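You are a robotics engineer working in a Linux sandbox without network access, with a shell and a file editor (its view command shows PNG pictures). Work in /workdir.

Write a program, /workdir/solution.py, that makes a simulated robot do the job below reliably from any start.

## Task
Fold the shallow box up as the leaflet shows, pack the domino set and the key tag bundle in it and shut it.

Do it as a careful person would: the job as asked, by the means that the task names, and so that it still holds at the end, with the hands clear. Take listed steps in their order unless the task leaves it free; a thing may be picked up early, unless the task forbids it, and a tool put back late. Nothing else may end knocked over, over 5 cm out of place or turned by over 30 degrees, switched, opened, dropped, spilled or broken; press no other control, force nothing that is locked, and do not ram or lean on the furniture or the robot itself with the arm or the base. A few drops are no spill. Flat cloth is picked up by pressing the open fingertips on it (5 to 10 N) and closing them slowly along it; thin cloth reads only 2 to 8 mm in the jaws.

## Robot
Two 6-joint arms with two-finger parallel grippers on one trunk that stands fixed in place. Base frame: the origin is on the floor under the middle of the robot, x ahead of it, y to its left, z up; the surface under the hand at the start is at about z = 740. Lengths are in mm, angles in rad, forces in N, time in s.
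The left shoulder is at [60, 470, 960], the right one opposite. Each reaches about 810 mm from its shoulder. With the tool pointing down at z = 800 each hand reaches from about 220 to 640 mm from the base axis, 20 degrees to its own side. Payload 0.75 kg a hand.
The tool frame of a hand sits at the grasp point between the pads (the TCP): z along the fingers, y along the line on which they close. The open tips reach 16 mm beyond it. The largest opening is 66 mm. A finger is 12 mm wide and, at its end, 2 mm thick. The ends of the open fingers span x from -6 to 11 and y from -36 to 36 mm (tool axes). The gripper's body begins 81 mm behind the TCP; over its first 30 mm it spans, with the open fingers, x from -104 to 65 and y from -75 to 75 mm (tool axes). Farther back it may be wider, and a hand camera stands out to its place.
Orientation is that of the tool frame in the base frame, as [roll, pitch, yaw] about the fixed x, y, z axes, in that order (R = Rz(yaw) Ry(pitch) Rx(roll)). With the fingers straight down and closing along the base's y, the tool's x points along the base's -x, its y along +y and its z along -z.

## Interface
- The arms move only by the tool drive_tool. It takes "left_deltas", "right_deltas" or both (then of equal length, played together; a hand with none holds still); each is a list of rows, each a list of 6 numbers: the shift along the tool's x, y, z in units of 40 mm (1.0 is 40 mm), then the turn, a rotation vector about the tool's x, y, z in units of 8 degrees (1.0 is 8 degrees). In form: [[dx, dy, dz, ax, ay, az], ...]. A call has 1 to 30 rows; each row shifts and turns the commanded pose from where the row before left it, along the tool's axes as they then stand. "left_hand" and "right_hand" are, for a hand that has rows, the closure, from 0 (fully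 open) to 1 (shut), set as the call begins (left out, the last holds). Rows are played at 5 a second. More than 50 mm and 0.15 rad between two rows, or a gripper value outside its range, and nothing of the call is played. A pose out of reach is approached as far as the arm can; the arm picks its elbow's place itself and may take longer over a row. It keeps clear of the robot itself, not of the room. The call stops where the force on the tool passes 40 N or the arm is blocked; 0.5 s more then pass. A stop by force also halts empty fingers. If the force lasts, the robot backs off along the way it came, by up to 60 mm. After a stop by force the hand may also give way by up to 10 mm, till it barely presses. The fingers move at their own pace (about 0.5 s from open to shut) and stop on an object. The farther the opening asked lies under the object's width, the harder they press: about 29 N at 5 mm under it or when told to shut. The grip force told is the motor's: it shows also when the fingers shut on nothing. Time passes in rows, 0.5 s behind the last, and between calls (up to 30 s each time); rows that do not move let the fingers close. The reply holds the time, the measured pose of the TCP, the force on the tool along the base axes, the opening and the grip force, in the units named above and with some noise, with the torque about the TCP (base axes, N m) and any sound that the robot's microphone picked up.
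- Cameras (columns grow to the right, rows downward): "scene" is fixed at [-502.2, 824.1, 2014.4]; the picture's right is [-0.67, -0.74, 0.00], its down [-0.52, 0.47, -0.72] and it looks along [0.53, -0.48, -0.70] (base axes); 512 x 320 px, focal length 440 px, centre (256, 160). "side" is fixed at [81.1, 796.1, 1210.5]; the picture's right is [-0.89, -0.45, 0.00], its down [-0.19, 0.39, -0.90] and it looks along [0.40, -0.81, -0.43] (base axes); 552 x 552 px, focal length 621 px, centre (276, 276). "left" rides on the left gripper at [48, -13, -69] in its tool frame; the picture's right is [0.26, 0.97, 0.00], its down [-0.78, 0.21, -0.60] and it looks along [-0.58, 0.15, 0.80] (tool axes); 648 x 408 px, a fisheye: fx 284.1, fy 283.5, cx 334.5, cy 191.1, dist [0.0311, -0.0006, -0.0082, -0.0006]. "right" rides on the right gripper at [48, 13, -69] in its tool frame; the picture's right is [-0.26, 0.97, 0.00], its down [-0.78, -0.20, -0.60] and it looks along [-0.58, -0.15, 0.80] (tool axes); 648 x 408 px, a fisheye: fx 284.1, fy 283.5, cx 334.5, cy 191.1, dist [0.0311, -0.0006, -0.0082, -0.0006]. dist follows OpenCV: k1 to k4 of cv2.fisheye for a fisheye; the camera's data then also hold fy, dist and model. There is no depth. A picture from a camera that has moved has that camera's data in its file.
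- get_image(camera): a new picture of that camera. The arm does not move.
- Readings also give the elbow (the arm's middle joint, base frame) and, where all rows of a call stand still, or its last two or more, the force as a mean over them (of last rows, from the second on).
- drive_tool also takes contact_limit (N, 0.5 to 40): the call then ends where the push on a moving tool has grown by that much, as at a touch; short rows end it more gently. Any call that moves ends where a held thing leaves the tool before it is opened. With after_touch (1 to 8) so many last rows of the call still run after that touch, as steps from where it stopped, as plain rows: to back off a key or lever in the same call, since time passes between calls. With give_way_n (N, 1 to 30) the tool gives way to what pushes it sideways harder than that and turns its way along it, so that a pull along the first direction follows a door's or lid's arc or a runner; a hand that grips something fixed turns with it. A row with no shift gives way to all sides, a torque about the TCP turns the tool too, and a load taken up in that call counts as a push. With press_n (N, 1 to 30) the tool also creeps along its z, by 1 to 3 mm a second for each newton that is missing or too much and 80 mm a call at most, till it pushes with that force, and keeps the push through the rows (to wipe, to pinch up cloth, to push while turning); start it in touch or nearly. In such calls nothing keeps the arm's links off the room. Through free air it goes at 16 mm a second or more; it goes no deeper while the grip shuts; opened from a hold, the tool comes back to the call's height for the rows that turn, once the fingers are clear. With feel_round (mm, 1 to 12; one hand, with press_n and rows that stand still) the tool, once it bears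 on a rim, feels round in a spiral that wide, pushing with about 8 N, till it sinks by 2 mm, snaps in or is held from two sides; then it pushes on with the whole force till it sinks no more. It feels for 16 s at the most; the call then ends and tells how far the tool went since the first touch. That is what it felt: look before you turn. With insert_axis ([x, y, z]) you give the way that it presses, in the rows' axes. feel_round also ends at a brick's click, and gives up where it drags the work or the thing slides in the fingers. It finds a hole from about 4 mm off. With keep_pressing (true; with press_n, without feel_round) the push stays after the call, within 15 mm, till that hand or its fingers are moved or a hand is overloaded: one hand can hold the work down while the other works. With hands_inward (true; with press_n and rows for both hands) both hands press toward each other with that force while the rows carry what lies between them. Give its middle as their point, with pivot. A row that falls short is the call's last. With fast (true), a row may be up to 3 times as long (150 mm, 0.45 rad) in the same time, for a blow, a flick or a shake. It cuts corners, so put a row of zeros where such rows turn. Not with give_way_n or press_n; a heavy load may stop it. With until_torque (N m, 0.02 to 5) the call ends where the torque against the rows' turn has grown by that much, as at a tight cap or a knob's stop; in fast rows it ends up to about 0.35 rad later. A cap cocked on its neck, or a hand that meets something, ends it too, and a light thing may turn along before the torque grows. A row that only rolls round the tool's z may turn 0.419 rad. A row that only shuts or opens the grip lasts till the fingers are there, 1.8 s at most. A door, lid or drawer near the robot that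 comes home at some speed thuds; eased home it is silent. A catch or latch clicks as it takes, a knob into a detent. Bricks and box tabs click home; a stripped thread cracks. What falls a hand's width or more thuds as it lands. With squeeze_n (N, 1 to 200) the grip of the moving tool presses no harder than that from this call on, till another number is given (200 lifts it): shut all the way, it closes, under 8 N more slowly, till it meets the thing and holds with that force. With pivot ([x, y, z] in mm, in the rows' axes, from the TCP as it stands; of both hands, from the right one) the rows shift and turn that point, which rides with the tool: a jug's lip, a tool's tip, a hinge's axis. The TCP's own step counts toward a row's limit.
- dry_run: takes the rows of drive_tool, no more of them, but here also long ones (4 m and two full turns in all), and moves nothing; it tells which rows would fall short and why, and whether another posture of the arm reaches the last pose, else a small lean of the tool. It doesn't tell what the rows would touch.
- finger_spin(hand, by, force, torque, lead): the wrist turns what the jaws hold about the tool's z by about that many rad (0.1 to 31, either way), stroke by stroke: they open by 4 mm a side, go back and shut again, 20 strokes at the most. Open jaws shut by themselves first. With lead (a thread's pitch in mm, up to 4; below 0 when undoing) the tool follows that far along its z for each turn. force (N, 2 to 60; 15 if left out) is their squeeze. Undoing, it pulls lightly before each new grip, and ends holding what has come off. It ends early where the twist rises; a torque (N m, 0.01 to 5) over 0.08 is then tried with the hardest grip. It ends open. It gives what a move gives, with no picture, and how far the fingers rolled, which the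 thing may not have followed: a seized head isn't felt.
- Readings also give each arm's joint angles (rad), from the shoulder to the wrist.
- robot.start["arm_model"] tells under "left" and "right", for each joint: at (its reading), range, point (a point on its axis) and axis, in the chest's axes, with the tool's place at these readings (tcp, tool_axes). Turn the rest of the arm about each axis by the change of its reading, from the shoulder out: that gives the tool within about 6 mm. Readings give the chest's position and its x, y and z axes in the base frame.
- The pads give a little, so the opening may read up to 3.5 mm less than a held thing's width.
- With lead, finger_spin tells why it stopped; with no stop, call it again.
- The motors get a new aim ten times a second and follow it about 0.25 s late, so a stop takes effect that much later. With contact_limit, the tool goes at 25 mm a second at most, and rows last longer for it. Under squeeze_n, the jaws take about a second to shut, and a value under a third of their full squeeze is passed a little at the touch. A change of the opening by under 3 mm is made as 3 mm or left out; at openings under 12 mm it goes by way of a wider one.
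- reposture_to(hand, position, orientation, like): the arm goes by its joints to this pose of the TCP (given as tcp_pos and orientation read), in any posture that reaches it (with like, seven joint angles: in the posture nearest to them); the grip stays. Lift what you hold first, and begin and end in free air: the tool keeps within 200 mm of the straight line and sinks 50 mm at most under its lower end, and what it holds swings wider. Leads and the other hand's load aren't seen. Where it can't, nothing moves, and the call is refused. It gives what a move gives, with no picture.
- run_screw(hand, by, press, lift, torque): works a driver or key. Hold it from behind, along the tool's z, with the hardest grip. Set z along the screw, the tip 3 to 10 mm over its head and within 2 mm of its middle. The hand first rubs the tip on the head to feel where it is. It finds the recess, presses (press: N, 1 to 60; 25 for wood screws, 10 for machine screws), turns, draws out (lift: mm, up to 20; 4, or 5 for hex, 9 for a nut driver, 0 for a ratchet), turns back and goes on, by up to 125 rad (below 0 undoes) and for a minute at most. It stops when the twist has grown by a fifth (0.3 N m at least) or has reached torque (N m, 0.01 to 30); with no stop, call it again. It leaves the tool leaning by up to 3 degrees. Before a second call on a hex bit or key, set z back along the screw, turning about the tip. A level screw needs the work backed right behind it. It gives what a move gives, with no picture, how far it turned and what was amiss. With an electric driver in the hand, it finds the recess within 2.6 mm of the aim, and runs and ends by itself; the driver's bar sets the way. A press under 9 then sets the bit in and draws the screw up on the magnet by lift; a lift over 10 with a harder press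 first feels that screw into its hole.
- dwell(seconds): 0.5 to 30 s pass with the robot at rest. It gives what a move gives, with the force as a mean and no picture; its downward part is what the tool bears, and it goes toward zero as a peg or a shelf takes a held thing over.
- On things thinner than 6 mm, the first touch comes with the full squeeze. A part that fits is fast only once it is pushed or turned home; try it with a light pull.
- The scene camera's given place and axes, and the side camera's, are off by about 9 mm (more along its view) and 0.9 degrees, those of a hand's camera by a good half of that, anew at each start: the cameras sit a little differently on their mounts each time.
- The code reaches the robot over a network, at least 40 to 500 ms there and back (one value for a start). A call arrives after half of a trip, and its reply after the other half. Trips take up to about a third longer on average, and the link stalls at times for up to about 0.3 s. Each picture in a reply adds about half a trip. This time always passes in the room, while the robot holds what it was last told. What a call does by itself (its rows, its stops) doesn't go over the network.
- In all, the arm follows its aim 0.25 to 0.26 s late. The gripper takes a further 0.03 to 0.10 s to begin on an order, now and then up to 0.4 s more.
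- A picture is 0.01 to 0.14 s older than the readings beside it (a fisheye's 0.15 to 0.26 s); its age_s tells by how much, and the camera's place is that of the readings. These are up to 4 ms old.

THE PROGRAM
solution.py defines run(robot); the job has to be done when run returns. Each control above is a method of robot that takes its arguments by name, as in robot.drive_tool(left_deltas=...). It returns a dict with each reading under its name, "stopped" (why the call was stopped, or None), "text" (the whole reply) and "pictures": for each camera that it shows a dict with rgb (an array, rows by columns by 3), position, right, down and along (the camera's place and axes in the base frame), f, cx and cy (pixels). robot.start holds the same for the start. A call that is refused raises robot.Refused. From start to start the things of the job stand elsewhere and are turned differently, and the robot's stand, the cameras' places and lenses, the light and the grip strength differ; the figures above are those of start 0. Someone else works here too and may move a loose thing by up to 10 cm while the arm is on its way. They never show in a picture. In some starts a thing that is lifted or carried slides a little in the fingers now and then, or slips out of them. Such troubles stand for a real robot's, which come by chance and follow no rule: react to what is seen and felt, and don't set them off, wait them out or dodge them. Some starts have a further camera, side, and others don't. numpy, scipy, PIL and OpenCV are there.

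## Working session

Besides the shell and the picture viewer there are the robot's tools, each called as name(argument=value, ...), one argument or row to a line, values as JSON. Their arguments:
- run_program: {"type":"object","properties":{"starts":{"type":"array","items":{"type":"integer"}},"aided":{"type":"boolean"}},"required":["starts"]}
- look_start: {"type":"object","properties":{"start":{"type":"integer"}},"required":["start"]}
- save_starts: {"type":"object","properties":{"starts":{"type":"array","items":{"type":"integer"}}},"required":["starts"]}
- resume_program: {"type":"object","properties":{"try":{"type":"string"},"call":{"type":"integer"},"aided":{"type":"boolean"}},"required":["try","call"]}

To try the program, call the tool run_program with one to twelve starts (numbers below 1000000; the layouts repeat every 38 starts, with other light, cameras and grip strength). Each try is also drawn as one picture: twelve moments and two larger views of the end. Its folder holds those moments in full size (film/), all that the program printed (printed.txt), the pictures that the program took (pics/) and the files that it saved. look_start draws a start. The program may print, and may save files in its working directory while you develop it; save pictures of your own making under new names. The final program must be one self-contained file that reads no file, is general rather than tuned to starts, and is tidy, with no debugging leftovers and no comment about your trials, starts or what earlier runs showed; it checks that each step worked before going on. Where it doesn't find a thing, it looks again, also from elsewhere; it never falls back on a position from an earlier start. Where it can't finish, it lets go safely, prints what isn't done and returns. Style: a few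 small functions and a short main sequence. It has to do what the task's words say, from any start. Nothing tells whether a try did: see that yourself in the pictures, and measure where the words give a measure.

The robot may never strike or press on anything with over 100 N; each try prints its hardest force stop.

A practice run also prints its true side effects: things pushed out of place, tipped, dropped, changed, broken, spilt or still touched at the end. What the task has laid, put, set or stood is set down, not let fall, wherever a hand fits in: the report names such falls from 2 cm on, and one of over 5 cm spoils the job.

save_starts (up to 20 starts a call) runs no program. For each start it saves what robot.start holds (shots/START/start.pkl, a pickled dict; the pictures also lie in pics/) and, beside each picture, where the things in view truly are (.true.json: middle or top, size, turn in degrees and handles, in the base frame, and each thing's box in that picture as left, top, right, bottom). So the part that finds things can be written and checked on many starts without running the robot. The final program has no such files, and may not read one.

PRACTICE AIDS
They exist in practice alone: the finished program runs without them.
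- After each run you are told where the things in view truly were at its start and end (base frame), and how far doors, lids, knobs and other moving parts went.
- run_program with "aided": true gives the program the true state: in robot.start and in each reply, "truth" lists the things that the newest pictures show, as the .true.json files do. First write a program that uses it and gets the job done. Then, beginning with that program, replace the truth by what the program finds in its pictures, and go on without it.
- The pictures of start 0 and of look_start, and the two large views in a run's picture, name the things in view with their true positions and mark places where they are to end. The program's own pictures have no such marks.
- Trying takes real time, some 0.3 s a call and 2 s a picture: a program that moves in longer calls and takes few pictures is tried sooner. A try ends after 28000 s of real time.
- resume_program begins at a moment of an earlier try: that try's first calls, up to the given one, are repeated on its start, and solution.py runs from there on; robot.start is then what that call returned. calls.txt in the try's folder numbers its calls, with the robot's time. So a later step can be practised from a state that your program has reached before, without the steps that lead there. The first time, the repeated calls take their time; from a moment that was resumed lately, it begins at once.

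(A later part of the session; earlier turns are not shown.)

run_program(
  starts=[6081,6093,6094,6096,6099,6102,6104,6109,6114,6087,6106,6111],
)

```text
start 6081: the program ran to its end; ended at 1440 s after 972 calls; force stops 0; side effects: none; picture: runs/121_start6081/film.png
truly, at the start (base frame, mm): shallow box middle [442.0, -202.0, 741.0], turned 9.0 degrees; domino set middle [521.0, -442.0, 753.0], turned 25.0 degrees; shallow box inside top [442.0, -201.0, 743.0], turned 9.0 degrees; key tag bundle middle [576.0, 280.0, 752.0], turned 99.0 degrees; shallow box left front ear middle [358.0, -324.0, 741.0], turned to -0.0 degrees (shut 90.0, open 0.0); shallow box left side middle [342.0, -218.0, 741.0], turned to -0.0 degrees (shut 90.0, open 0.0); shallow box front wall middle [459.0, -308.0, 741.0], turned to -0.0 degrees (shut 90.0, open 0.0); shallow box wall top middle [463.0, -336.0, 741.0], turned to -0.0 degrees (shut 90.0, open 0.0); shallow box inner wall middle [467.0, -363.0, 741.0], turned to 0.0 degrees (shut 90.0, open 0.0); shallow box left back ear middle [325.0, -113.0, 741.0], turned to 0.0 degrees (shut 90.0, open 0.0); shallow box lid flap middle [395.0, 99.0, 741.0], turned to 0.0 degrees (shut 90.0, open 0.0); shallow box back wall middle [426.0, -97.0, 741.0], turned to -0.0 degrees (shut 90.0, open 0.0); shallow box right front ear middle [559.0, -293.0, 741.0], turned to -0.0 degrees (shut 90.0, open 0.0); shallow box right side middle [542.0, -187.0, 741.0], turned to -0.0 degrees (shut 90.0, open 0.0); shallow box left lid wing middle [319.0, -7.0, 741.0], turned to 0.0 degrees (shut 90.0, open 0.0); shallow box lid middle [410.0, 4.0, 741.0], turned to 0.0 degrees (shut 90.0, open 0.0)
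truly, at the end (base frame, mm): shallow box middle [415.0, -25.0, 741.0], turned 1.0 degrees; domino set middle [413.0, -48.0, 756.0], turned 2.0 degrees; shallow box inside top [415.0, -23.0, 743.0], turned 1.0 degrees; key tag bundle middle [414.0, 11.0, 755.0], turned -179.0 degrees; shallow box wall top middle [417.0, -103.0, 792.0], turned to 87.9 degrees (shut 90.0, open 0.0); shallow box left front ear middle [370.0, -104.0, 766.0], turned to 89.6 degrees (shut 90.0, open 0.0); shallow box front wall middle [417.0, -106.0, 767.0], turned to 89.4 degrees (shut 90.0, open 0.0); shallow box inner wall middle [417.0, -99.0, 767.0], turned to 91.3 degrees (shut 90.0, open 0.0); shallow box lid flap middle [416.0, -95.0, 764.0], turned to 85.1 degrees (shut 90.0, open 0.0); shallow box right front ear middle [463.0, -102.0, 766.0], turned to 89.6 degrees (shut 90.0, open 0.0); shallow box left back ear middle [365.0, 52.0, 766.0], turned to 91.3 degrees (shut 90.0, open 0.0); shallow box back wall middle [413.0, 58.0, 767.0], turned to 87.8 degrees (shut 90.0, open 0.0); shallow box left side middle [339.0, -26.0, 767.0], turned to 90.8 degrees (shut 90.0, open 0.0); shallow box left lid wing middle [344.0, -22.0, 769.0], turned to 93.2 degrees (shut 90.0, open 0.0); shallow box right back ear middle [461.0, 54.0, 766.0], turned to 91.9 degrees (shut 90.0, open 0.0); shallow box lid middle [415.0, -18.0, 788.0], turned to 94.7 degrees (shut 90.0, open 0.0)
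truly, parts that move: shallow box left front ear turns from 90 (shut) to 0 (open) degrees: -0 at the start, -78.9 to 147.3 on the way, 89.6 at the end; shallow box left side turns from 90 (shut) to 0 (open) degrees: -0 at the start, -0 to 161.2 on the way, 90.8 at the end; shallow box front wall turns from 90 (shut) to 0 (open) degrees: -0 at the start, -0.1 to 90.9 on the way, 89.4 at the end; shallow box wall top turns from 90 (shut) to 0 (open) degrees: -0 at the start, -0 to 99 on the way, 87.9 at the end; shallow box inner wall turns from 90 (shut) to 0 (open) degrees: 0 at the start, -0.5 to 109.8 on the way, 91.3 at the end; shallow box left back ear turns from 90 (shut) to 0 (open) degrees: 0 at the start, -78.9 to 172 on the way, 91.3 at the end; shallow box lid flap turns from 90 (shut) to 0 (open) degrees: 0 at the start, 0 to 109.1 on the way, 85.1 at the end; shallow box back wall turns from 90 (shut) to 0 (open) degrees: -0 at the start, -0.2 to 90.9 on the way, 87.8 at the end
The box is folded, packed and shut.

start 6093: the program ran to its end; ended at 1531 s after 1106 calls; force stops 0; side effects: none; picture: runs/121_start6093/film.png
truly, at the start (base frame, mm): shallow box middle [425.0, -68.0, 741.0], turned -10.0 degrees; domino set middle [697.0, -288.0, 753.0], turned -147.0 degrees; shallow box inside top [425.0, -66.0, 743.0], turned -10.0 degrees; key tag bundle middle [586.0, 337.0, 752.0], turned -77.0 degrees; shallow box left lid wing middle [373.0, 156.0, 741.0], turned to 0.0 degrees (shut 90.0, open 0.0); shallow box left back ear middle [344.0, 55.0, 741.0], turned to 0.0 degrees (shut 90.0, open 0.0); shallow box lid middle [462.0, 137.0, 741.0], turned to 0.0 degrees (shut 90.0, open 0.0); shallow box back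 wall middle [444.0, 37.0, 741.0], turned to -0.0 degrees (shut 90.0, open 0.0); shallow box left side middle [325.0, -50.0, 741.0], turned to -0.0 degrees (shut 90.0, open 0.0); shallow box lid flap middle [480.0, 232.0, 741.0], turned to 0.0 degrees (shut 90.0, open 0.0); shallow box right lid wing middle [553.0, 124.0, 741.0], turned to 0.0 degrees (shut 90.0, open 0.0); shallow box right back ear middle [544.0, 18.0, 741.0], turned to 0.0 degrees (shut 90.0, open 0.0); shallow box left front ear middle [306.0, -156.0, 741.0], turned to -0.0 degrees (shut 90.0, open 0.0); shallow box right side middle [525.0, -86.0, 741.0], turned to -0.0 degrees (shut 90.0, open 0.0); shallow box front wall middle [406.0, -173.0, 741.0], turned to -0.0 degrees (shut 90.0, open 0.0); shallow box wall top middle [401.0, -201.0, 741.0], turned to -0.0 degrees (shut 90.0, open 0.0)
truly, at the end (base frame, mm): shallow box middle [405.0, -26.0, 741.0], turned 1.0 degrees; domino set middle [407.0, -50.0, 756.0], turned -179.0 degrees; shallow box inside top [405.0, -24.0, 743.0], turned 1.0 degrees; key tag bundle middle [408.0, 7.0, 755.0], turned 1.0 degrees; shallow box wall top middle [406.0, -104.0, 792.0], turned to 88.0 degrees (shut 90.0, open 0.0); shallow box left front ear middle [359.0, -105.0, 767.0], turned to 89.6 degrees (shut 90.0, open 0.0); shallow box front wall middle [406.0, -108.0, 767.0], turned to 89.4 degrees (shut 90.0, open 0.0); shallow box inner wall middle [406.0, -101.0, 767.0], turned to 91.2 degrees (shut 90.0, open 0.0); shallow box lid flap middle [406.0, -96.0, 766.0], turned to 86.0 degrees (shut 90.0, open 0.0); shallow box right front ear middle [453.0, -104.0, 766.0], turned to 89.6 degrees (shut 90.0, open 0.0); shallow box left back ear middle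 [355.0, 50.0, 766.0], turned to 92.4 degrees (shut 90.0, open 0.0); shallow box back wall middle [403.0, 57.0, 767.0], turned to 87.9 degrees (shut 90.0, open 0.0); shallow box right back ear middle [452.0, 52.0, 766.0], turned to 92.9 degrees (shut 90.0, open 0.0); shallow box left side middle [328.0, -27.0, 767.0], turned to 90.0 degrees (shut 90.0, open 0.0); shallow box left lid wing middle [334.0, -23.0, 770.0], turned to 95.0 degrees (shut 90.0, open 0.0); shallow box lid middle [405.0, -19.0, 789.0], turned to 93.8 degrees (shut 90.0, open 0.0)
truly, parts that move: shallow box left lid wing turns from 90 (shut) to 0 (open) degrees: 0 at the start, 0 to 159.2 on the way, 95 at the end; shallow box left back ear turns from 90 (shut) to 0 (open) degrees: 0 at the start, -78.1 to 172 on the way, 92.4 at the end; shallow box lid turns from 90 (shut) to 0 (open) degrees: 0 at the start, -1.7 to 93.8 on the way, 93.8 at the end; shallow box back wall turns from 90 (shut) to 0 (open) degrees: -0 at the start, -0.1 to 90.9 on the way, 87.9 at the end; shallow box left side turns from 90 (shut) to 0 (open) degrees: -0 at the start, -0.4 to 160.7 on the way, 90 at the end; shallow box lid flap turns from 90 (shut) to 0 (open) degrees: 0 at the start, 0 to 108.7 on the way, 86 at the end; shallow box right lid wing turns from 90 (shut) to 0 (open) degrees: 0 at the start, 0 to 172 on the way, 102.9 at the end; shallow box right back ear turns from 90 (shut) to 0 (open) degrees: 0 at the start, -78.9 to 172 on the way, 92.9 at the end
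loosen: the flap slipped off the finger
loosen: the flap slipped off the finger
The box is folded, packed and shut.

start 6094: the program ran to its end; ended at 25 s after 20 calls; force stops 0; side effects: none; picture: runs/121_start6094/film.png
truly, at the start (base frame, mm): shallow box middle [438.0, -26.0, 741.0], turned -21.0 degrees; domino set middle [394.0, -369.0, 753.0], turned -66.0 degrees; shallow box inside top [439.0, -24.0, 743.0], turned -21.0 degrees; key tag bundle middle [452.0, 333.0, 752.0], turned -66.0 degrees; shallow box left front ear middle [305.0, -89.0, 741.0], turned to -0.0 degrees (shut 90.0, open 0.0); shallow box wall top middle [389.0, -152.0, 741.0], turned to -0.0 degrees (shut 90.0, open 0.0); shallow box inner wall middle [379.0, -178.0, 741.0], turned to 0.0 degrees (shut 90.0, open 0.0); shallow box front wall middle [399.0, -125.0, 741.0], turned to -0.0 degrees (shut 90.0, open 0.0); shallow box left back ear middle [383.0, 110.0, 741.0], turned to 0.0 degrees (shut 90.0, open 0.0); shallow box left side middle [344.0, 11.0, 741.0], turned to -0.0 degrees (shut 90.0, open 0.0); shallow box right front ear middle [494.0, -163.0, 741.0], turned to -0.0 degrees (shut 90.0, open 0.0); shallow box left lid wing middle [431.0, 204.0, 741.0], turned to 0.0 degrees (shut 90.0, open 0.0); shallow box back wall middle [477.0, 74.0, 741.0], turned to -0.0 degrees (shut 90.0, open 0.0); shallow box right side middle [533.0, -63.0, 741.0], turned to -0.0 degrees (shut 90.0, open 0.0); shallow box lid middle [515.0, 168.0, 741.0], turned to 0.0 degrees (shut 90.0, open 0.0); shallow box right back ear middle [572.0, 36.0, 741.0], turned to 0.0 degrees (shut 90.0, open 0.0)
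truly, at the end (base frame, mm): shallow box middle [438.0, -26.0, 741.0], turned -21.0 degrees; domino set middle [394.0, -369.0, 753.0], turned -66.0 degrees; shallow box inside top [439.0, -24.0, 743.0], turned -21.0 degrees; key tag bundle middle [452.0, 333.0, 752.0], turned -66.0 degrees; shallow box left lid wing middle [431.0, 204.0, 741.0], turned to 0.0 degrees (shut 90.0, open 0.0); shallow box inner wall middle [379.0, -178.0, 741.0], turned to 0.0 degrees (shut 90.0, open 0.0); shallow box wall top middle [389.0, -152.0, 741.0], turned to -0.0 degrees (shut 90.0, open 0.0); shallow box lid flap middle [550.0, 258.0, 741.0], turned to 0.0 degrees (shut 90.0, open 0.0); shallow box front wall middle [399.0, -125.0, 741.0], turned to -0.0 degrees (shut 90.0, open 0.0); shallow box left back ear middle [383.0, 110.0, 741.0], turned to 0.0 degrees (shut 90.0, open 0.0); shallow box right front ear middle [494.0, -163.0, 741.0], turned to -0.0 degrees (shut 90.0, open 0.0); shallow box lid middle [515.0, 168.0, 741.0], turned to 0.0 degrees (shut 90.0, open 0.0); shallow box left front ear middle [305.0, -89.0, 741.0], turned to -0.0 degrees (shut 90.0, open 0.0); shallow box back wall middle [477.0, 74.0, 741.0], turned to -0.0 degrees (shut 90.0, open 0.0)
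truly, parts that move: shallow box left front ear turns from 90 (shut) to 0 (open) degrees: -0 at the start, -0 to -0 on the way, -0 at the end; shallow box wall top turns from 90 (shut) to 0 (open) degrees: -0 at the start, -0 to -0 on the way, -0 at the end; shallow box inner wall turns from 90 (shut) to 0 (open) degrees: 0 at the start, 0 to 0 on the way, 0 at the end; shallow box front wall turns from 90 (shut) to 0 (open) degrees: -0 at the start, -0 to -0 on the way, -0 at the end; shallow box left back ear turns from 90 (shut) to 0 (open) degrees: 0 at the start, 0 to 0 on the way, 0 at the end; shallow box left side turns from 90 (shut) to 0 (open) degrees: -0 at the start, -0 to -0 on the way, -0 at the end; shallow box right front ear turns from 90 (shut) to 0 (open) degrees: -0 at the start, -0 to -0 on the way, -0 at the end; shallow box left lid wing turns from 90 (shut) to 0 (open) degrees: 0 at the start, 0 to 0 on the way, 0 at the end
survey: the table is not in view
survey: the table is not in view
Stopped: the table is not in view. Not done: lay the domino set ready, lay the key tag bundle ready, break the creases of the tray, raise the sides, fold the front ears in, fold the back ears in, break the creases of the lid, roll the front wall over, lock the front wall, raise the back wall and the lid, fold the wings and the flap in, pack the domino set, pack the key tag bundle, shut the lid

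start 6096: the program ran to its end; ended at 312 s after 263 calls; force stops 0; side effects: none; picture: runs/121_start6096/film.png
truly, at the start (base frame, mm): shallow box middle [497.0, -24.0, 741.0], turned 9.0 degrees; domino set middle [695.0, -352.0, 753.0], turned 124.0 degrees; shallow box inside top [497.0, -23.0, 743.0], turned 9.0 degrees; key tag bundle middle [613.0, 325.0, 752.0], turned -62.0 degrees
truly, at the end (base frame, mm): shallow box middle [497.0, -24.0, 741.0], turned 9.0 degrees; domino set middle [789.0, -286.0, 753.0], turned 125.0 degrees; shallow box inside top [497.0, -23.0, 743.0], turned 9.0 degrees; key tag bundle middle [613.0, 325.0, 752.0], turned -62.0 degrees; shallow box lid flap middle [448.0, 277.0, 741.0], turned to 0.0 degrees (shut 90.0, open 0.0); shallow box left lid wing middle [373.0, 170.0, 741.0], turned to 0.0 degrees (shut 90.0, open 0.0); shallow box lid middle [464.0, 181.0, 741.0], turned to 0.0 degrees (shut 90.0, open 0.0); shallow box left front ear middle [414.0, -147.0, 741.0], turned to -0.0 degrees (shut 90.0, open 0.0); shallow box inner wall middle [524.0, -185.0, 741.0], turned to 0.0 degrees (shut 90.0, open 0.0); shallow box right lid wing middle [553.0, 199.0, 741.0], turned to 0.0 degrees (shut 90.0, open 0.0); shallow box wall top middle [519.0, -158.0, 741.0], turned to -0.0 degrees (shut 90.0, open 0.0); shallow box front wall middle [514.0, -130.0, 741.0], turned to -0.0 degrees (shut 90.0, open 0.0); shallow box left back ear middle [380.0, 64.0, 741.0], turned to 0.0 degrees (shut 90.0, open 0.0); shallow box back wall middle [480.0, 81.0, 741.0], turned to -0.0 degrees (shut 90.0, open 0.0); shallow box left side middle [397.0, -41.0, 741.0], turned to -0.0 degrees (shut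 90.0, open 0.0)
truly, parts that move: shallow box left front ear turns from 90 (shut) to 0 (open) degrees: -0 at the start, -0 to -0 on the way, -0 at the end; shallow box inner wall turns from 90 (shut) to 0 (open) degrees: 0 at the start, 0 to 0 on the way, 0 at the end; shallow box wall top turns from 90 (shut) to 0 (open) degrees: -0 at the start, -0 to -0 on the way, -0 at the end; shallow box front wall turns from 90 (shut) to 0 (open) degrees: -0 at the start, -0 to -0 on the way, -0 at the end; shallow box lid flap turns from 90 (shut) to 0 (open) degrees: 0 at the start, 0 to 0 on the way, 0 at the end; shallow box left lid wing turns from 90 (shut) to 0 (open) degrees: 0 at the start, 0 to 0 on the way, 0 at the end; shallow box lid turns from 90 (shut) to 0 (open) degrees: 0 at the start, 0 to 0 on the way, 0 at the end; shallow box right lid wing turns from 90 (shut) to 0 (open) degrees: 0 at the start, 0 to 0 on the way, 0 at the end
lay_ready: the domino set is not between the fingers
lay_ready: the domino set is not between the fingers
lay_ready: the fingers do not pass the domino set
lay_ready: the right hand cannot reach [ 767. -270.  760.]
lay_ready: the right hand cannot reach [ 768. -268.  764.]
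lay_ready: the right hand cannot reach [ 769. -271.  764.]
lay_ready: the right hand cannot reach [ 768. -270.  764.]
lay_ready: the right hand cannot reach [ 768. -271.  760.]
lay_ready: the fingers do not pass the domino set
lay_ready: the right hand cannot reach [ 768. -270.  764.]
lay_ready: the fingers do not pass the domino set
lay_ready: the right hand cannot reach [ 768. -271.  764.]
Stopped: the right hand cannot reach [ 768. -271.  764.]. Not done: lay the domino set ready, lay the key tag bundle ready, break the creases of the tray, raise the sides, fold the front ears in, fold the back ears in, break the creases of the lid, roll the front wall over, lock the front wall, raise the back wall and the lid, fold the wings and the flap in, pack the domino set, pack the key tag bundle, shut the lid

start 6099: the program ran to its end; ended at 1290 s after 960 calls; force stops 0; side effects: none; picture: runs/121_start6099/film.png
truly, at the start (base frame, mm): shallow box middle [397.0, -6.0, 741.0], turned 35.0 degrees; domino set middle [513.0, -436.0, 753.0], turned 157.0 degrees; shallow box inside top [396.0, -4.0, 743.0], turned 35.0 degrees; key tag bundle middle [389.0, 398.0, 752.0], turned 42.0 degrees; shallow box left front ear middle [376.0, -152.0, 741.0], turned to -0.0 degrees (shut 90.0, open 0.0); shallow box left side middle [314.0, -65.0, 741.0], turned to -0.0 degrees (shut 90.0, open 0.0); shallow box front wall middle [458.0, -93.0, 741.0], turned to -0.0 degrees (shut 90.0, open 0.0); shallow box wall top middle [475.0, -116.0, 741.0], turned to -0.0 degrees (shut 90.0, open 0.0); shallow box inner wall middle [491.0, -139.0, 741.0], turned to 0.0 degrees (shut 90.0, open 0.0); shallow box left back ear middle [252.0, 22.0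, 741.0], turned to 0.0 degrees (shut 90.0, open 0.0); shallow box back wall middle [335.0, 81.0, 741.0], turned to -0.0 degrees (shut 90.0, open 0.0); shallow box lid middle [276.0, 164.0, 741.0], turned to -0.0 degrees (shut 90.0, open 0.0); shallow box right back ear middle [418.0, 140.0, 741.0], turned to 0.0 degrees (shut 90.0, open 0.0); shallow box right lid wing middle [349.0, 220.0, 741.0], turned to 0.0 degrees (shut 90.0, open 0.0); shallow box left lid wing middle [200.0, 114.0, 741.0], turned to 0.0 degrees (shut 90.0, open 0.0); shallow box right front ear middle [542.0, -35.0, 741.0], turned to -0.0 degrees (shut 90.0, open 0.0)
truly, at the end (base frame, mm): shallow box middle [417.0, -17.0, 741.0], turned -1.0 degrees; domino set middle [420.0, -41.0, 756.0], turned 179.0 degrees; shallow box inside top [417.0, -15.0, 743.0], turned -1.0 degrees; key tag bundle middle [415.0, 18.0, 755.0], turned -1.0 degrees; shallow box wall top middle [416.0, -95.0, 792.0], turned to 87.4 degrees (shut 90.0, open 0.0); shallow box left front ear middle [369.0, -94.0, 766.0], turned to 89.6 degrees (shut 90.0, open 0.0); shallow box front wall middle [416.0, -99.0, 767.0], turned to 89.4 degrees (shut 90.0, open 0.0); shallow box inner wall middle [416.0, -92.0, 767.0], turned to 91.8 degrees (shut 90.0, open 0.0); shallow box lid flap middle [416.0, -87.0, 770.0], turned to 86.9 degrees (shut 90.0, open 0.0); shallow box right front ear middle [462.0, -96.0, 766.0], turned to 89.6 degrees (shut 90.0, open 0.0); shallow box left back ear middle [370.0, 61.0, 766.0], turned to 91.5 degrees (shut 90.0, open 0.0); shallow box back wall middle [419.0, 66.0, 767.0], turned to 87.7 degrees (shut 90.0, open 0.0); shallow box right back ear middle [467.0, 59.0, 766.0], turned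 to 92.5 degrees (shut 90.0, open 0.0)
truly, parts that move: shallow box left front ear turns from 90 (shut) to 0 (open) degrees: -0 at the start, -74.3 to 148.9 on the way, 89.6 at the end; shallow box left side turns from 90 (shut) to 0 (open) degrees: -0 at the start, -0 to 159.5 on the way, 90 at the end; shallow box front wall turns from 90 (shut) to 0 (open) degrees: -0 at the start, -0.1 to 90.6 on the way, 89.4 at the end; shallow box wall top turns from 90 (shut) to 0 (open) degrees: -0 at the start, -0.1 to 98 on the way, 87.4 at the end; shallow box inner wall turns from 90 (shut) to 0 (open) degrees: 0 at the start, 0 to 109.9 on the way, 91.8 at the end; shallow box left back ear turns from 90 (shut) to 0 (open) degrees: 0 at the start, -74.3 to 172 on the way, 91.5 at the end; shallow box back wall turns from 90 (shut) to 0 (open) degrees: -0 at the start, -0.1 to 90.9 on the way, 87.7 at the end; shallow box lid turns from 90 (shut) to 0 (open) degrees: -0 at the start, -0.3 to 92.8 on the way, 92.8 at the end
The box is folded, packed and shut.

start 6102: the program ran to its end; ended at 2774 s after 1985 calls; force stops 0; side effects: none; picture: runs/121_start6102/film.png
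truly, at the start (base frame, mm): shallow box middle [478.0, -72.0, 741.0], turned -2.0 degrees; domino set middle [548.0, -389.0, 753.0], turned 117.0 degrees; shallow box inside top [478.0, -71.0, 743.0], turned -2.0 degrees; key tag bundle middle [688.0, 360.0, 752.0], turned 140.0 degrees; shallow box left front ear middle [372.0, -176.0, 741.0], turned to -0.0 degrees (shut 90.0, open 0.0); shallow box left side middle [376.0, -68.0, 741.0], turned to -0.0 degrees (shut 90.0, open 0.0); shallow box front wall middle [473.0, -179.0, 741.0], turned to -0.0 degrees (shut 90.0, open 0.0); shallow box wall top middle [472.0, -207.0, 741.0], turned to -0.0 degrees (shut 90.0, open 0.0); shallow box inner wall middle [471.0, -235.0, 741.0], turned to 0.0 degrees (shut 90.0, open 0.0); shallow box left back ear middle [381.0, 38.0, 741.0], turned to 0.0 degrees (shut 90.0, open 0.0); shallow box right front ear middle [575.0, -184.0, 741.0], turned to -0.0 degrees (shut 90.0, open 0.0); shallow box back wall middle [482.0, 34.0, 741.0], turned to -0.0 degrees (shut 90.0, open 0.0); shallow box right side middle [579.0, -77.0, 741.0], turned to -0.0 degrees (shut 90.0, open 0.0)
truly, at the end (base frame, mm): shallow box middle [443.0, -148.0, 741.0], turned 0.0 degrees; domino set middle [441.0, -444.0, 753.0], turned -180.0 degrees; shallow box inside top [443.0, -147.0, 743.0], turned 0.0 degrees; key tag bundle middle [444.0, 426.0, 752.0], turned 179.0 degrees; shallow box wall top middle [443.0, -227.0, 792.0], turned to 86.4 degrees (shut 90.0, open 0.0); shallow box left front ear middle [396.0, -227.0, 767.0], turned to 89.6 degrees (shut 90.0, open 0.0); shallow box front wall middle [443.0, -230.0, 767.0], turned to 89.4 degrees (shut 90.0, open 0.0); shallow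 box inner wall middle [443.0, -223.0, 767.0], turned to 92.8 degrees (shut 90.0, open 0.0); shallow box right front ear middle [490.0, -227.0, 767.0], turned to 89.6 degrees (shut 90.0, open 0.0); shallow box left side middle [366.0, -149.0, 767.0], turned to 89.9 degrees (shut 90.0, open 0.0); shallow box lid flap middle [441.0, 145.0, 761.0], turned to 63.8 degrees (shut 90.0, open 0.0); shallow box right side middle [519.0, -148.0, 767.0], turned to 89.9 degrees (shut 90.0, open 0.0); shallow box left back ear middle [393.0, -76.0, 767.0], turned to 101.2 degrees (shut 90.0, open 0.0); shallow box left lid wing middle [373.0, 63.0, 761.0], turned to 98.2 degrees (shut 90.0, open 0.0); shallow box right back ear middle [491.0, -75.0, 767.0], turned to 101.0 degrees (shut 90.0, open 0.0); shallow box lid middle [442.0, 60.0, 742.0], turned to -0.9 degrees (shut 90.0, open 0.0)
truly, parts that move: shallow box left front ear turns from 90 (shut) to 0 (open) degrees: -0 at the start, -76.5 to 152.1 on the way, 89.6 at the end; shallow box left side turns from 90 (shut) to 0 (open) degrees: -0 at the start, -0 to 160.2 on the way, 89.9 at the end; shallow box front wall turns from 90 (shut) to 0 (open) degrees: -0 at the start, -0.1 to 90.6 on the way, 89.4 at the end; shallow box wall top turns from 90 (shut) to 0 (open) degrees: -0 at the start, -0 to 97.5 on the way, 86.4 at the end; shallow box inner wall turns from 90 (shut) to 0 (open) degrees: 0 at the start, -0.1 to 109.3 on the way, 92.8 at the end; shallow box left back ear turns from 90 (shut) to 0 (open) degrees: 0 at the start, -76.5 to 172 on the way, 101.2 at the end; shallow box right front ear turns from 90 (shut) to 0 (open) degrees: -0 at the start, -78.9 to 146.8 on the way, 89.6 at the end; shallow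 box back wall turns from 90 (shut) to 0 (open) degrees: -0 at the start, -0.2 to 70.9 on the way, 0.9 at the end
fold_wings_and_flap: the wings and the flap do not stay in
fold_wings_and_flap: the wings and the flap do not stay in
fold_wings_and_flap: the wings and the flap do not stay in
fold_wings_and_flap: the wings and the flap do not stay in
fold_wings_and_flap: the wings and the flap do not stay in
fold_wings_and_flap: the wings and the flap do not stay in
fold_wings_and_flap: the wings and the flap do not stay in
fold_wings_and_flap: the wings and the flap do not stay in
fold_wings_and_flap: the wings and the flap do not stay in
fold_wings_and_flap: the wings and the flap do not stay in
fold_wings_and_flap: the wings and the flap do not stay in
fold_wings_and_flap: the wings and the flap do not stay in
Stopped: the wings and the flap do not stay in. Not done: fold the wings and the flap in, pack the domino set, pack the key tag bundle, shut the lid

start 6104: the program ran to its end; ended at 1625 s after 1256 calls; force stops 0; side effects: none; picture: runs/121_start6104/film.png
truly, at the start (base frame, mm): shallow box middle [455.0, 21.0, 741.0], turned 159.0 degrees; domino set middle [456.0, -409.0, 753.0], turned -28.0 degrees; shallow box inside top [454.0, 19.0, 743.0], turned 159.0 degrees; key tag bundle middle [374.0, 296.0, 752.0], turned 52.0 degrees; shallow box right front ear middle [398.0, 157.0, 741.0], turned to -0.0 degrees (shut 90.0, open 0.0); shallow box right side middle [360.0, 57.0, 741.0], turned to -0.0 degrees (shut 90.0, open 0.0); shallow box front wall middle [493.0, 120.0, 741.0], turned to -0.0 degrees (shut 90.0, open 0.0); shallow box wall top middle [503.0, 147.0, 741.0], turned to -0.0 degrees (shut 90.0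, open 0.0); shallow box inner wall middle [513.0, 173.0, 741.0], turned to 0.0 degrees (shut 90.0, open 0.0); shallow box right back ear middle [322.0, -42.0, 741.0], turned to 0.0 degrees (shut 90.0, open 0.0); shallow box left front ear middle [588.0, 85.0, 741.0], turned to -0.0 degrees (shut 90.0, open 0.0); shallow box back wall middle [416.0, -79.0, 741.0], turned to -0.0 degrees (shut 90.0, open 0.0); shallow box left side middle [550.0, -16.0, 741.0], turned to -0.0 degrees (shut 90.0, open 0.0); shallow box right lid wing middle [294.0, -144.0, 741.0], turned to 0.0 degrees (shut 90.0, open 0.0); shallow box left back ear middle [511.0, -115.0, 741.0], turned to 0.0 degrees (shut 90.0, open 0.0); shallow box lid middle [380.0, -174.0, 741.0], turned to 0.0 degrees (shut 90.0, open 0.0)
truly, at the end (base frame, mm): shallow box middle [413.0, 10.0, 741.0], turned 179.0 degrees; domino set middle [415.0, -21.0, 756.0], turned -1.0 degrees; shallow box inside top [413.0, 9.0, 743.0], turned 179.0 degrees; key tag bundle middle [414.0, 34.0, 755.0], turned -1.0 degrees; shallow box wall top middle [414.0, 89.0, 792.0], turned to 86.7 degrees (shut 90.0, open 0.0); shallow box right front ear middle [367.0, 89.0, 766.0], turned to 89.6 degrees (shut 90.0, open 0.0); shallow box front wall middle [414.0, 92.0, 767.0], turned to 89.4 degrees (shut 90.0, open 0.0); shallow box inner wall middle [414.0, 85.0, 767.0], turned to 92.5 degrees (shut 90.0, open 0.0); shallow box lid flap middle [414.0, 81.0, 768.0], turned to 86.4 degrees (shut 90.0, open 0.0); shallow box left front ear middle [461.0, 88.0, 766.0], turned to 89.6 degrees (shut 90.0, open 0.0); shallow box right back ear middle [364.0, -66.0, 766.0], turned to 92.4 degrees (shut 90.0, open 0.0); shallow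 box back wall middle [412.0, -72.0, 767.0], turned to 87.7 degrees (shut 90.0, open 0.0); shallow box left back ear middle [460.0, -67.0, 766.0], turned to 92.4 degrees (shut 90.0, open 0.0)
truly, parts that move: shallow box right front ear turns from 90 (shut) to 0 (open) degrees: -0 at the start, -76.5 to 150.3 on the way, 89.6 at the end; shallow box right side turns from 90 (shut) to 0 (open) degrees: -0 at the start, -0 to 160.2 on the way, 90.9 at the end; shallow box front wall turns from 90 (shut) to 0 (open) degrees: -0 at the start, -0.1 to 90.6 on the way, 89.4 at the end; shallow box wall top turns from 90 (shut) to 0 (open) degrees: -0 at the start, -0 to 98.1 on the way, 86.7 at the end; shallow box inner wall turns from 90 (shut) to 0 (open) degrees: 0 at the start, 0 to 109.5 on the way, 92.5 at the end; shallow box right back ear turns from 90 (shut) to 0 (open) degrees: 0 at the start, -76.5 to 172 on the way, 92.4 at the end; shallow box left front ear turns from 90 (shut) to 0 (open) degrees: -0 at the start, -78.9 to 148.2 on the way, 89.6 at the end; shallow box back wall turns from 90 (shut) to 0 (open) degrees: -0 at the start, -0.2 to 90.9 on the way, 87.7 at the end
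loosen: the flap slipped off the finger
loosen: the flap slipped off the finger
fold_wings_and_flap: the wings and the flap do not stay in
The box is folded, packed and shut.

start 6109: the program ran to its end; ended at 1490 s after 1183 calls; force stops 0; side effects: none; picture: runs/121_start6109/film.png
truly, at the start (base frame, mm): shallow box middle [447.0, 23.0, 741.0], turned -157.0 degrees; domino set middle [490.0, -380.0, 753.0], turned 158.0 degrees; shallow box inside top [447.0, 21.0, 743.0], turned -157.0 degrees; key tag bundle middle [575.0, 338.0, 752.0], turned 1.0 degrees; shallow box inner wall middle [384.0, 173.0, 741.0], turned to 0.0 degrees (shut 90.0, open 0.0); shallow box wall top middle [395.0, 148.0, 741.0], turned to 0.0 degrees (shut 90.0, open 0.0); shallow box front wall middle [406.0, 121.0, 741.0], turned to -0.0 degrees (shut 90.0, open 0.0); shallow box right front ear middle [312.0, 83.0, 741.0], turned to -0.0 degrees (shut 90.0, open 0.0); shallow box left front ear middle [499.0, 161.0, 741.0], turned to -0.0 degrees (shut 90.0, open 0.0); shallow box right lid wing middle [444.0, -207.0, 741.0], turned to 0.0 degrees (shut 90.0, open 0.0); shallow box right back ear middle [394.0, -114.0, 741.0], turned to 0.0 degrees (shut 90.0, open 0.0); shallow box right side middle [353.0, -16.0, 741.0], turned to -0.0 degrees (shut 90.0, open 0.0); shallow box left side middle [540.0, 62.0, 741.0], turned to -0.0 degrees (shut 90.0, open 0.0); shallow box lid middle [527.0, -169.0, 741.0], turned to 0.0 degrees (shut 90.0, open 0.0); shallow box back wall middle [488.0, -76.0, 741.0], turned to -0.0 degrees (shut 90.0, open 0.0); shallow box lid flap middle [564.0, -259.0, 741.0], turned to 0.0 degrees (shut 90.0, open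 0.0)
truly, at the end (base frame, mm): shallow box middle [406.0, 19.0, 741.0], turned 179.0 degrees; domino set middle [404.0, -12.0, 756.0], turned 179.0 degrees; shallow box inside top [406.0, 17.0, 743.0], turned 179.0 degrees; key tag bundle middle [407.0, 45.0, 755.0], turned -1.0 degrees; shallow box wall top middle [407.0, 98.0, 792.0], turned to 87.0 degrees (shut 90.0, open 0.0); shallow box right front ear middle [360.0, 98.0, 767.0], turned to 89.6 degrees (shut 90.0, open 0.0); shallow box front wall middle [407.0, 101.0, 767.0], turned to 89.4 degrees (shut 90.0, open 0.0); shallow box inner wall middle [407.0, 94.0, 767.0], turned to 92.1 degrees (shut 90.0, open 0.0); shallow box lid flap middle [407.0, 89.0, 766.0], turned to 85.8 degrees (shut 90.0, open 0.0); shallow box left front ear middle [454.0, 97.0, 767.0], turned to 89.6 degrees (shut 90.0, open 0.0); shallow box right back ear middle [357.0, -58.0, 766.0], turned to 91.6 degrees (shut 90.0, open 0.0); shallow box back wall middle [405.0, -64.0, 767.0], turned to 87.8 degrees (shut 90.0, open 0.0); shallow box left back ear middle [453.0, -59.0, 766.0], turned to 91.6 degrees (shut 90.0, open 0.0); shallow box right side middle [330.0, 20.0, 767.0], turned to 90.0 degrees (shut 90.0, open 0.0); shallow box right lid wing middle [338.0, 16.0, 770.0], turned to 102.8 degrees (shut 90.0, open 0.0); shallow box lid middle [406.0, 12.0, 789.0], turned to 94.0 degrees (shut 90.0, open 0.0)
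truly, parts that move: shallow box inner wall turns from 90 (shut) to 0 (open) degrees: 0 at the start, -0.4 to 109.7 on the way, 92.1 at the end; shallow box wall top turns from 90 (shut) to 0 (open) degrees: 0 at the start, 0 to 96.8 on the way, 87 at the end; shallow box front wall turns from 90 (shut) to 0 (open) degrees: -0 at the start, -0.1 to 90.6 on the way, 89.4 at the end; shallow box right front ear turns from 90 (shut) to 0 (open) degrees: -0 at the start, -78.6 to 146.3 on the way, 89.6 at the end; shallow box left front ear turns from 90 (shut) to 0 (open) degrees: -0 at the start, -78.9 to 147.2 on the way, 89.6 at the end; shallow box right lid wing turns from 90 (shut) to 0 (open) degrees: 0 at the start, 0 to 172 on the way, 102.8 at the end; shallow box right back ear turns from 90 (shut) to 0 (open) degrees: 0 at the start, -78.5 to 172 on the way, 91.6 at the end; shallow box right side turns from 90 (shut) to 0 (open) degrees: -0 at the start, -0.1 to 160.8 on the way, 90 at the end
loosen: the flap slipped off the finger
loosen: the flap slipped off the finger
pack: the key tag bundle is not between the fingers
The box is folded, packed and shut.

start 6114: the program ran to its end; ended at 1522 s after 1128 calls; force stops 0; side effects: none; picture: runs/121_start6114/film.png
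truly, at the start (base frame, mm): shallow box middle [501.0, 81.0, 741.0], turned 150.0 degrees; domino set middle [611.0, -311.0, 753.0], turned -109.0 degrees; shallow box inside top [500.0, 80.0, 743.0], turned 150.0 degrees; key tag bundle middle [525.0, 450.0, 752.0], turned 114.0 degrees; shallow box right lid wing middle [316.0, -56.0, 741.0], turned to 0.0 degrees (shut 90.0, open 0.0); shallow box lid middle [396.0, -99.0, 741.0], turned to -0.0 degrees (shut 90.0, open 0.0); shallow box lid flap middle [348.0, -183.0, 741.0], turned to 0.0 degrees (shut 90.0, open 0.0); shallow box right front ear middle [467.0, 225.0, 741.0], turned to -0.0 degrees (shut 90.0, open 0.0); shallow box left lid wing middle [473.0, -148.0, 741.0], turned to 0.0 degrees (shut 90.0, open 0.0); shallow box back wall middle [447.0, -11.0, 741.0], turned to -0.0 degrees (shut 90.0, open 0.0); shallow box right back ear middle [360.0, 40.0, 741.0], turned to 0.0 degrees (shut 90.0, open 0.0); shallow box right side middle [413.0, 132.0, 741.0], turned to -0.0 degrees (shut 90.0, open 0.0); shallow box left back ear middle [535.0, -62.0, 741.0], turned to 0.0 degrees (shut 90.0, open 0.0); shallow box inner wall middle [583.0, 222.0, 741.0], turned to -0.0 degrees (shut 90.0, open 0.0); shallow box wall top middle [569.0, 198.0, 741.0], turned to -0.0 degrees (shut 90.0, open 0.0); shallow box front wall middle [555.0, 173.0, 741.0], turned to -0.0 degrees (shut 90.0, open 0.0)
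truly, at the end (base frame, mm): shallow box middle [443.0, 6.0, 741.0], turned -177.0 degrees; domino set middle [447.0, -27.0, 756.0], turned -177.0 degrees; shallow box inside top [443.0, 4.0, 743.0], turned -177.0 degrees; key tag bundle middle [442.0, 30.0, 755.0], turned -177.0 degrees; shallow box wall top middle [438.0, 84.0, 792.0], turned to 88.3 degrees (shut 90.0, open 0.0); shallow box right front ear middle [391.0, 82.0, 767.0], turned to 89.6 degrees (shut 90.0, open 0.0); shallow box front wall middle [438.0, 88.0, 767.0], turned to 89.4 degrees (shut 90.0, open 0.0); shallow box right back ear middle [399.0, -74.0, 766.0], turned to 91.4 degrees (shut 90.0, open 0.0); shallow box inner wall middle [439.0, 81.0, 767.0], turned to 90.9 degrees (shut 90.0, open 0.0); shallow box lid flap middle [439.0, 76.0, 766.0], turned to 85.7 degrees (shut 90.0, open 0.0); shallow box back wall middle [448.0, -76.0, 767.0], turned to 87.7 degrees (shut 90.0, open 0.0); shallow box left front ear middle [486.0, 87.0, 767.0], turned to 89.6 degrees (shut 90.0, open 0.0); shallow box left back ear middle [496.0, -69.0, 766.0], turned to 90.9 degrees (shut 90.0, open 0.0)
truly, parts that move: shallow box right lid wing turns from 90 (shut) to 0 (open) degrees: 0 at the start, -0.7 to 162.9 on the way, 96.2 at the end; shallow box lid turns from 90 (shut) to 0 (open) degrees: -0 at the start, -1.8 to 94.1 on the way, 94.1 at the end; shallow box lid flap turns from 90 (shut) to 0 (open) degrees: 0 at the start, 0 to 110.2 on the way, 85.7 at the end; shallow box right front ear turns from 90 (shut) to 0 (open) degrees: -0 at the start, -77.3 to 149.4 on the way, 89.6 at the end; shallow box left lid wing turns from 90 (shut) to 0 (open) degrees: 0 at the start, 0 to 172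 on the way, 102.8 at the end; shallow box back wall turns from 90 (shut) to 0 (open) degrees: -0 at the start, -0.2 to 90.9 on the way, 87.7 at the end; shallow box right back ear turns from 90 (shut) to 0 (open) degrees: 0 at the start, -77.2 to 172 on the way, 91.4 at the end; shallow box right side turns from 90 (shut) to 0 (open) degrees: -0 at the start, -2.3 to 160.4 on the way, 90 at the end
loosen: the flap slipped off the finger
The box is folded, packed and shut.

start 6087: the program ran to its end; ended at 1648 s after 1232 calls; force stops 0; side effects: none; picture: runs/121_start6087/film.png
truly, at the start (base frame, mm): shallow box middle [368.0, -83.0, 741.0], turned -13.0 degrees; domino set middle [639.0, -301.0, 753.0], turned -30.0 degrees; shallow box inside top [368.0, -82.0, 743.0], turned -13.0 degrees; key tag bundle middle [349.0, 271.0, 752.0], turned 25.0 degrees; shallow box left lid wing middle [326.0, 143.0, 741.0], turned to 0.0 degrees (shut 90.0, open 0.0); shallow box left back ear middle [293.0, 43.0, 741.0], turned to 0.0 degrees (shut 90.0, open 0.0); shallow box back wall middle [392.0, 21.0, 741.0], turned to -0.0 degrees (shut 90.0, open 0.0); shallow box lid middle [414.0, 120.0, 741.0], turned to 0.0 degrees (shut 90.0, open 0.0); shallow box right front ear middle [443.0, -211.0, 741.0], turned to -0.0 degrees (shut 90.0, open 0.0); shallow box inner wall middle [332.0, -242.0, 741.0], turned to 0.0 degrees (shut 90.0, open 0.0); shallow box wall top middle [338.0, -215.0, 741.0], turned to -0.0 degrees (shut 90.0, open 0.0); shallow box front wall middle [344.0, -187.0, 741.0], turned to -0.0 degrees (shut 90.0, open 0.0); shallow box left side middle [269.0, -61.0, 741.0], turned to -0.0 degrees (shut 90.0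, open 0.0); shallow box lid flap middle [436.0, 214.0, 741.0], turned to 0.0 degrees (shut 90.0, open 0.0); shallow box right lid wing middle [504.0, 102.0, 741.0], turned to 0.0 degrees (shut 90.0, open 0.0); shallow box right back ear middle [491.0, -2.0, 741.0], turned to 0.0 degrees (shut 90.0, open 0.0)
truly, at the end (base frame, mm): shallow box middle [412.0, -21.0, 741.0], turned 1.0 degrees; domino set middle [412.0, -46.0, 756.0], turned 1.0 degrees; shallow box inside top [412.0, -20.0, 743.0], turned 1.0 degrees; key tag bundle middle [411.0, 11.0, 755.0], turned 1.0 degrees; shallow box wall top middle [413.0, -100.0, 792.0], turned to 86.1 degrees (shut 90.0, open 0.0); shallow box left front ear middle [366.0, -100.0, 767.0], turned to 89.6 degrees (shut 90.0, open 0.0); shallow box front wall middle [413.0, -103.0, 767.0], turned to 89.4 degrees (shut 90.0, open 0.0); shallow box inner wall middle [413.0, -96.0, 767.0], turned to 93.1 degrees (shut 90.0, open 0.0); shallow box lid flap middle [413.0, -92.0, 767.0], turned to 85.9 degrees (shut 90.0, open 0.0); shallow box right front ear middle [460.0, -99.0, 766.0], turned to 89.6 degrees (shut 90.0, open 0.0); shallow box left back ear middle [363.0, 56.0, 766.0], turned to 91.4 degrees (shut 90.0, open 0.0); shallow box back wall middle [411.0, 61.0, 767.0], turned to 87.7 degrees (shut 90.0, open 0.0); shallow box right back ear middle [460.0, 57.0, 766.0], turned to 91.7 degrees (shut 90.0, open 0.0); shallow box left side middle [336.0, -22.0, 767.0], turned to 90.0 degrees (shut 90.0, open 0.0); shallow box left lid wing middle [342.0, -18.0, 770.0], turned to 95.8 degrees (shut 90.0, open 0.0)
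truly, parts that move: shallow box left lid wing turns from 90 (shut) to 0 (open) degrees: 0 at the start, 0 to 160.9 on the way, 95.8 at the end; shallow box left back ear turns from 90 (shut) to 0 (open) degrees: 0 at the start, -78.8 to 172 on the way, 91.4 at the end; shallow box back wall turns from 90 (shut) to 0 (open) degrees: -0 at the start, -0.1 to 90.7 on the way, 87.7 at the end; shallow box lid turns from 90 (shut) to 0 (open) degrees: 0 at the start, -0.1 to 93.8 on the way, 93.8 at the end; shallow box right front ear turns from 90 (shut) to 0 (open) degrees: -0 at the start, -78.9 to 146.8 on the way, 89.6 at the end; shallow box inner wall turns from 90 (shut) to 0 (open) degrees: 0 at the start, -0.3 to 110 on the way, 93.1 at the end; shallow box wall top turns from 90 (shut) to 0 (open) degrees: -0 at the start, -0 to 97.7 on the way, 86.1 at the end; shallow box front wall turns from 90 (shut) to 0 (open) degrees: -0 at the start, -0.1 to 90.6 on the way, 89.4 at the end
fold_wings_and_flap: the wings and the flap do not stay in
fold_wings_and_flap: the wings and the flap do not stay in
pack: the key tag bundle is not between the fingers
The box is folded, packed and shut.

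start 6106: the program ran to its end; ended at 1889 s after 1258 calls; force stops 0; side effects: none; picture: runs/121_start6106/film.png
truly, at the start (base frame, mm): shallow box middle [453.0, -17.0, 741.0], turned -10.0 degrees; domino set middle [444.0, -399.0, 753.0], turned 100.0 degrees; shallow box inside top [453.0, -16.0, 743.0], turned -10.0 degrees; key tag bundle middle [577.0, 327.0, 752.0], turned -4.0 degrees; shallow box inner wall middle [425.0, -178.0, 741.0], turned to 0.0 degrees (shut 90.0, open 0.0); shallow box wall top middle [430.0, -151.0, 741.0], turned to -0.0 degrees (shut 90.0, open 0.0); shallow box front wall middle [435.0, -123.0, 741.0], turned to -0.0 degrees (shut 90.0, open 0.0); shallow box left front ear middle [334.0, -106.0, 741.0], turned to -0.0 degrees (shut 90.0, open 0.0); shallow box right front ear middle [535.0, -140.0, 741.0], turned to -0.0 degrees (shut 90.0, open 0.0); shallow box left side middle [352.0, 0.0, 741.0], turned to -0.0 degrees (shut 90.0, open 0.0); shallow box left back ear middle [370.0, 104.0, 741.0], turned to 0.0 degrees (shut 90.0, open 0.0); shallow box right side middle [553.0, -34.0, 741.0], turned to -0.0 degrees (shut 90.0, open 0.0); shallow box left lid wing middle [398.0, 206.0, 741.0], turned to 0.0 degrees (shut 90.0, open 0.0); shallow box back wall middle [470.0, 88.0, 741.0], turned to -0.0 degrees (shut 90.0, open 0.0); shallow box lid middle [487.0, 188.0, 741.0], turned to 0.0 degrees (shut 90.0, open 0.0); shallow box right back ear middle [570.0, 70.0, 741.0], turned to 0.0 degrees (shut 90.0, open 0.0)
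truly, at the end (base frame, mm): shallow box middle [414.0, -19.0, 741.0], turned 0.0 degrees; domino set middle [412.0, -43.0, 756.0], turned -179.0 degrees; shallow box inside top [414.0, -17.0, 743.0], turned 0.0 degrees; key tag bundle middle [414.0, 16.0, 755.0], turned 0.0 degrees; shallow box wall top middle [414.0, -97.0, 792.0], turned to 85.8 degrees (shut 90.0, open 0.0); shallow box left front ear middle [366.0, -97.0, 767.0], turned to 89.6 degrees (shut 90.0, open 0.0); shallow box front wall middle [414.0, -101.0, 767.0], turned to 89.4 degrees (shut 90.0, open 0.0); shallow box inner wall middle [414.0, -94.0, 767.0], turned to 93.4 degrees (shut 90.0, open 0.0); shallow box lid flap middle [414.0, -89.0, 767.0], turned to 86.0 degrees (shut 90.0, open 0.0); shallow box right front ear middle [461.0, -97.0, 767.0], turned to 89.6 degrees (shut 90.0, open 0.0); shallow box left back ear middle [365.0, 59.0, 767.0], turned to 91.4 degrees (shut 90.0, open 0.0); shallow box back wall middle [414.0, 64.0, 767.0], turned to 87.7 degrees (shut 90.0, open 0.0); shallow box right back ear middle [462.0, 59.0, 767.0], turned to 91.0 degrees (shut 90.0, open 0.0); shallow box left side middle [337.0, -19.0, 767.0], turned to 90.0 degrees (shut 90.0, open 0.0)
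truly, parts that move: shallow box inner wall turns from 90 (shut) to 0 (open) degrees: 0 at the start, -0.4 to 110.7 on the way, 93.4 at the end; shallow box wall top turns from 90 (shut) to 0 (open) degrees: -0 at the start, -0 to 97.7 on the way, 85.8 at the end; shallow box front wall turns from 90 (shut) to 0 (open) degrees: -0 at the start, -0.1 to 90.6 on the way, 89.4 at the end; shallow box left front ear turns from 90 (shut) to 0 (open) degrees: -0 at the start, -76.4 to 148.6 on the way, 89.6 at the end; shallow box right front ear turns from 90 (shut) to 0 (open) degrees: -0 at the start, -78.9 to 146.6 on the way, 89.6 at the end; shallow box left side turns from 90 (shut) to 0 (open) degrees: -0 at the start, -0 to 160.2 on the way, 90 at the end; shallow box left back ear turns from 90 (shut) to 0 (open) degrees: 0 at the start, -76.4 to 172 on the way, 91.4 at the end; shallow box right side turns from 90 (shut) to 0 (open) degrees: -0 at the start, -0 to 161.1 on the way, 90 at the end
loosen: the flap slipped off the finger
loosen: the flap slipped off the finger
loosen: the flap slipped off the finger
fold_wings_and_flap: the wings and the flap do not stay in
The box is folded, packed and shut.

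start 6111: the program ran to its end; ended at 1651 s after 1239 calls; force stops 1, the hardest at 40 N; side effects: none; picture: runs/121_start6111/film.png
truly, at the start (base frame, mm): shallow box middle [502.0, 1.0, 741.0], turned 10.0 degrees; domino set middle [403.0, -375.0, 753.0], turned -81.0 degrees; shallow box inside top [502.0, 3.0, 743.0], turned 10.0 degrees; key tag bundle middle [520.0, 390.0, 752.0], turned 79.0 degrees; shallow box left front ear middle [422.0, -123.0, 741.0], turned to -0.0 degrees (shut 90.0, open 0.0); shallow box left side middle [402.0, -17.0, 741.0], turned to -0.0 degrees (shut 90.0, open 0.0); shallow box left lid wing middle [374.0, 193.0, 741.0], turned to 0.0 degrees (shut 90.0, open 0.0); shallow box left back ear middle [383.0, 87.0, 741.0], turned to 0.0 degrees (shut 90.0, open 0.0); shallow box front wall middle [521.0, -104.0, 741.0], turned to -0.0 degrees (shut 90.0, open 0.0); shallow box wall top middle [527.0, -132.0, 741.0], turned to -0.0 degrees (shut 90.0, open 0.0); shallow box inner wall middle [532.0, -159.0, 741.0], turned to 0.0 degrees (shut 90.0, open 0.0); shallow box lid middle [464.0, 206.0, 741.0], turned to 0.0 degrees (shut 90.0, open 0.0); shallow box back wall middle [483.0, 106.0, 741.0], turned to -0.0 degrees (shut 90.0, open 0.0); shallow box lid flap middle [447.0, 301.0, 741.0], turned to 0.0 degrees (shut 90.0, open 0.0); shallow box right lid wing middle [554.0, 226.0, 741.0], turned to 0.0 degrees (shut 90.0, open 0.0); shallow box right front ear middle [621.0, -86.0, 741.0], turned to -0.0 degrees (shut 90.0, open 0.0)
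truly, at the end (base frame, mm): shallow box middle [406.0, -19.0, 741.0], turned 0.0 degrees; domino set middle [404.0, -44.0, 756.0], turned 0.0 degrees; shallow box inside top [406.0, -18.0, 743.0], turned 0.0 degrees; key tag bundle middle [408.0, 16.0, 755.0], turned 0.0 degrees; shallow box wall top middle [406.0, -98.0, 792.0], turned to 87.5 degrees (shut 90.0, open 0.0); shallow box left front ear middle [359.0, -98.0, 767.0], turned to 89.6 degrees (shut 90.0, open 0.0); shallow box front wall middle [406.0, -101.0, 767.0], turned to 89.4 degrees (shut 90.0, open 0.0); shallow box inner wall middle [406.0, -94.0, 767.0], turned to 91.6 degrees (shut 90.0, open 0.0); shallow box lid flap middle [406.0, -90.0, 767.0], turned to 86.2 degrees (shut 90.0, open 0.0); shallow box right front ear middle [453.0, -98.0, 766.0], turned to 89.6 degrees (shut 90.0, open 0.0); shallow box left back ear middle [357.0, 58.0, 767.0], turned to 91.8 degrees (shut 90.0, open 0.0); shallow box back wall middle [405.0, 63.0, 767.0], turned to 87.8 degrees (shut 90.0, open 0.0); shallow box right back ear middle [454.0, 58.0, 766.0], turned to 92.4 degrees (shut 90.0, open 0.0); shallow box left side middle [329.0, -20.0, 767.0], turned to 89.9 degrees (shut 90.0, open 0.0); shallow box left lid wing middle [335.0, -15.0, 770.0], turned to 95.0 degrees (shut 90.0, open 0.0)
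truly, parts that move: shallow box left front ear turns from 90 (shut) to 0 (open) degrees: -0 at the start, -78.9 to 148.1 on the way, 89.6 at the end; shallow box left side turns from 90 (shut) to 0 (open) degrees: -0 at the start, -0.2 to 161 on the way, 89.9 at the end; shallow box left lid wing turns from 90 (shut) to 0 (open) degrees: 0 at the start, 0 to 160 on the way, 95 at the end; shallow box left back ear turns from 90 (shut) to 0 (open) degrees: 0 at the start, -78.9 to 172 on the way, 91.8 at the end; shallow box front wall turns from 90 (shut) to 0 (open) degrees: -0 at the start, -0.1 to 90.6 on the way, 89.4 at the end; shallow box wall top turns from 90 (shut) to 0 (open) degrees: -0 at the start, -0 to 97.5 on the way, 87.5 at the end; shallow box inner wall turns from 90 (shut) to 0 (open) degrees: 0 at the start, -0.3 to 109.7 on the way, 91.6 at the end; shallow box lid turns from 90 (shut) to 0 (open) degrees: 0 at the start, -1.9 to 93.6 on the way, 93.6 at the end
loosen: the flap slipped off the finger
loosen: the flap slipped off the finger
lock_front: stopped in row 2 (right hand): the force on the tool passed its limit at 40 N (the readings are from after the stop); the commanded pose is now the measured one
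The box is folded, packed and shut.
```

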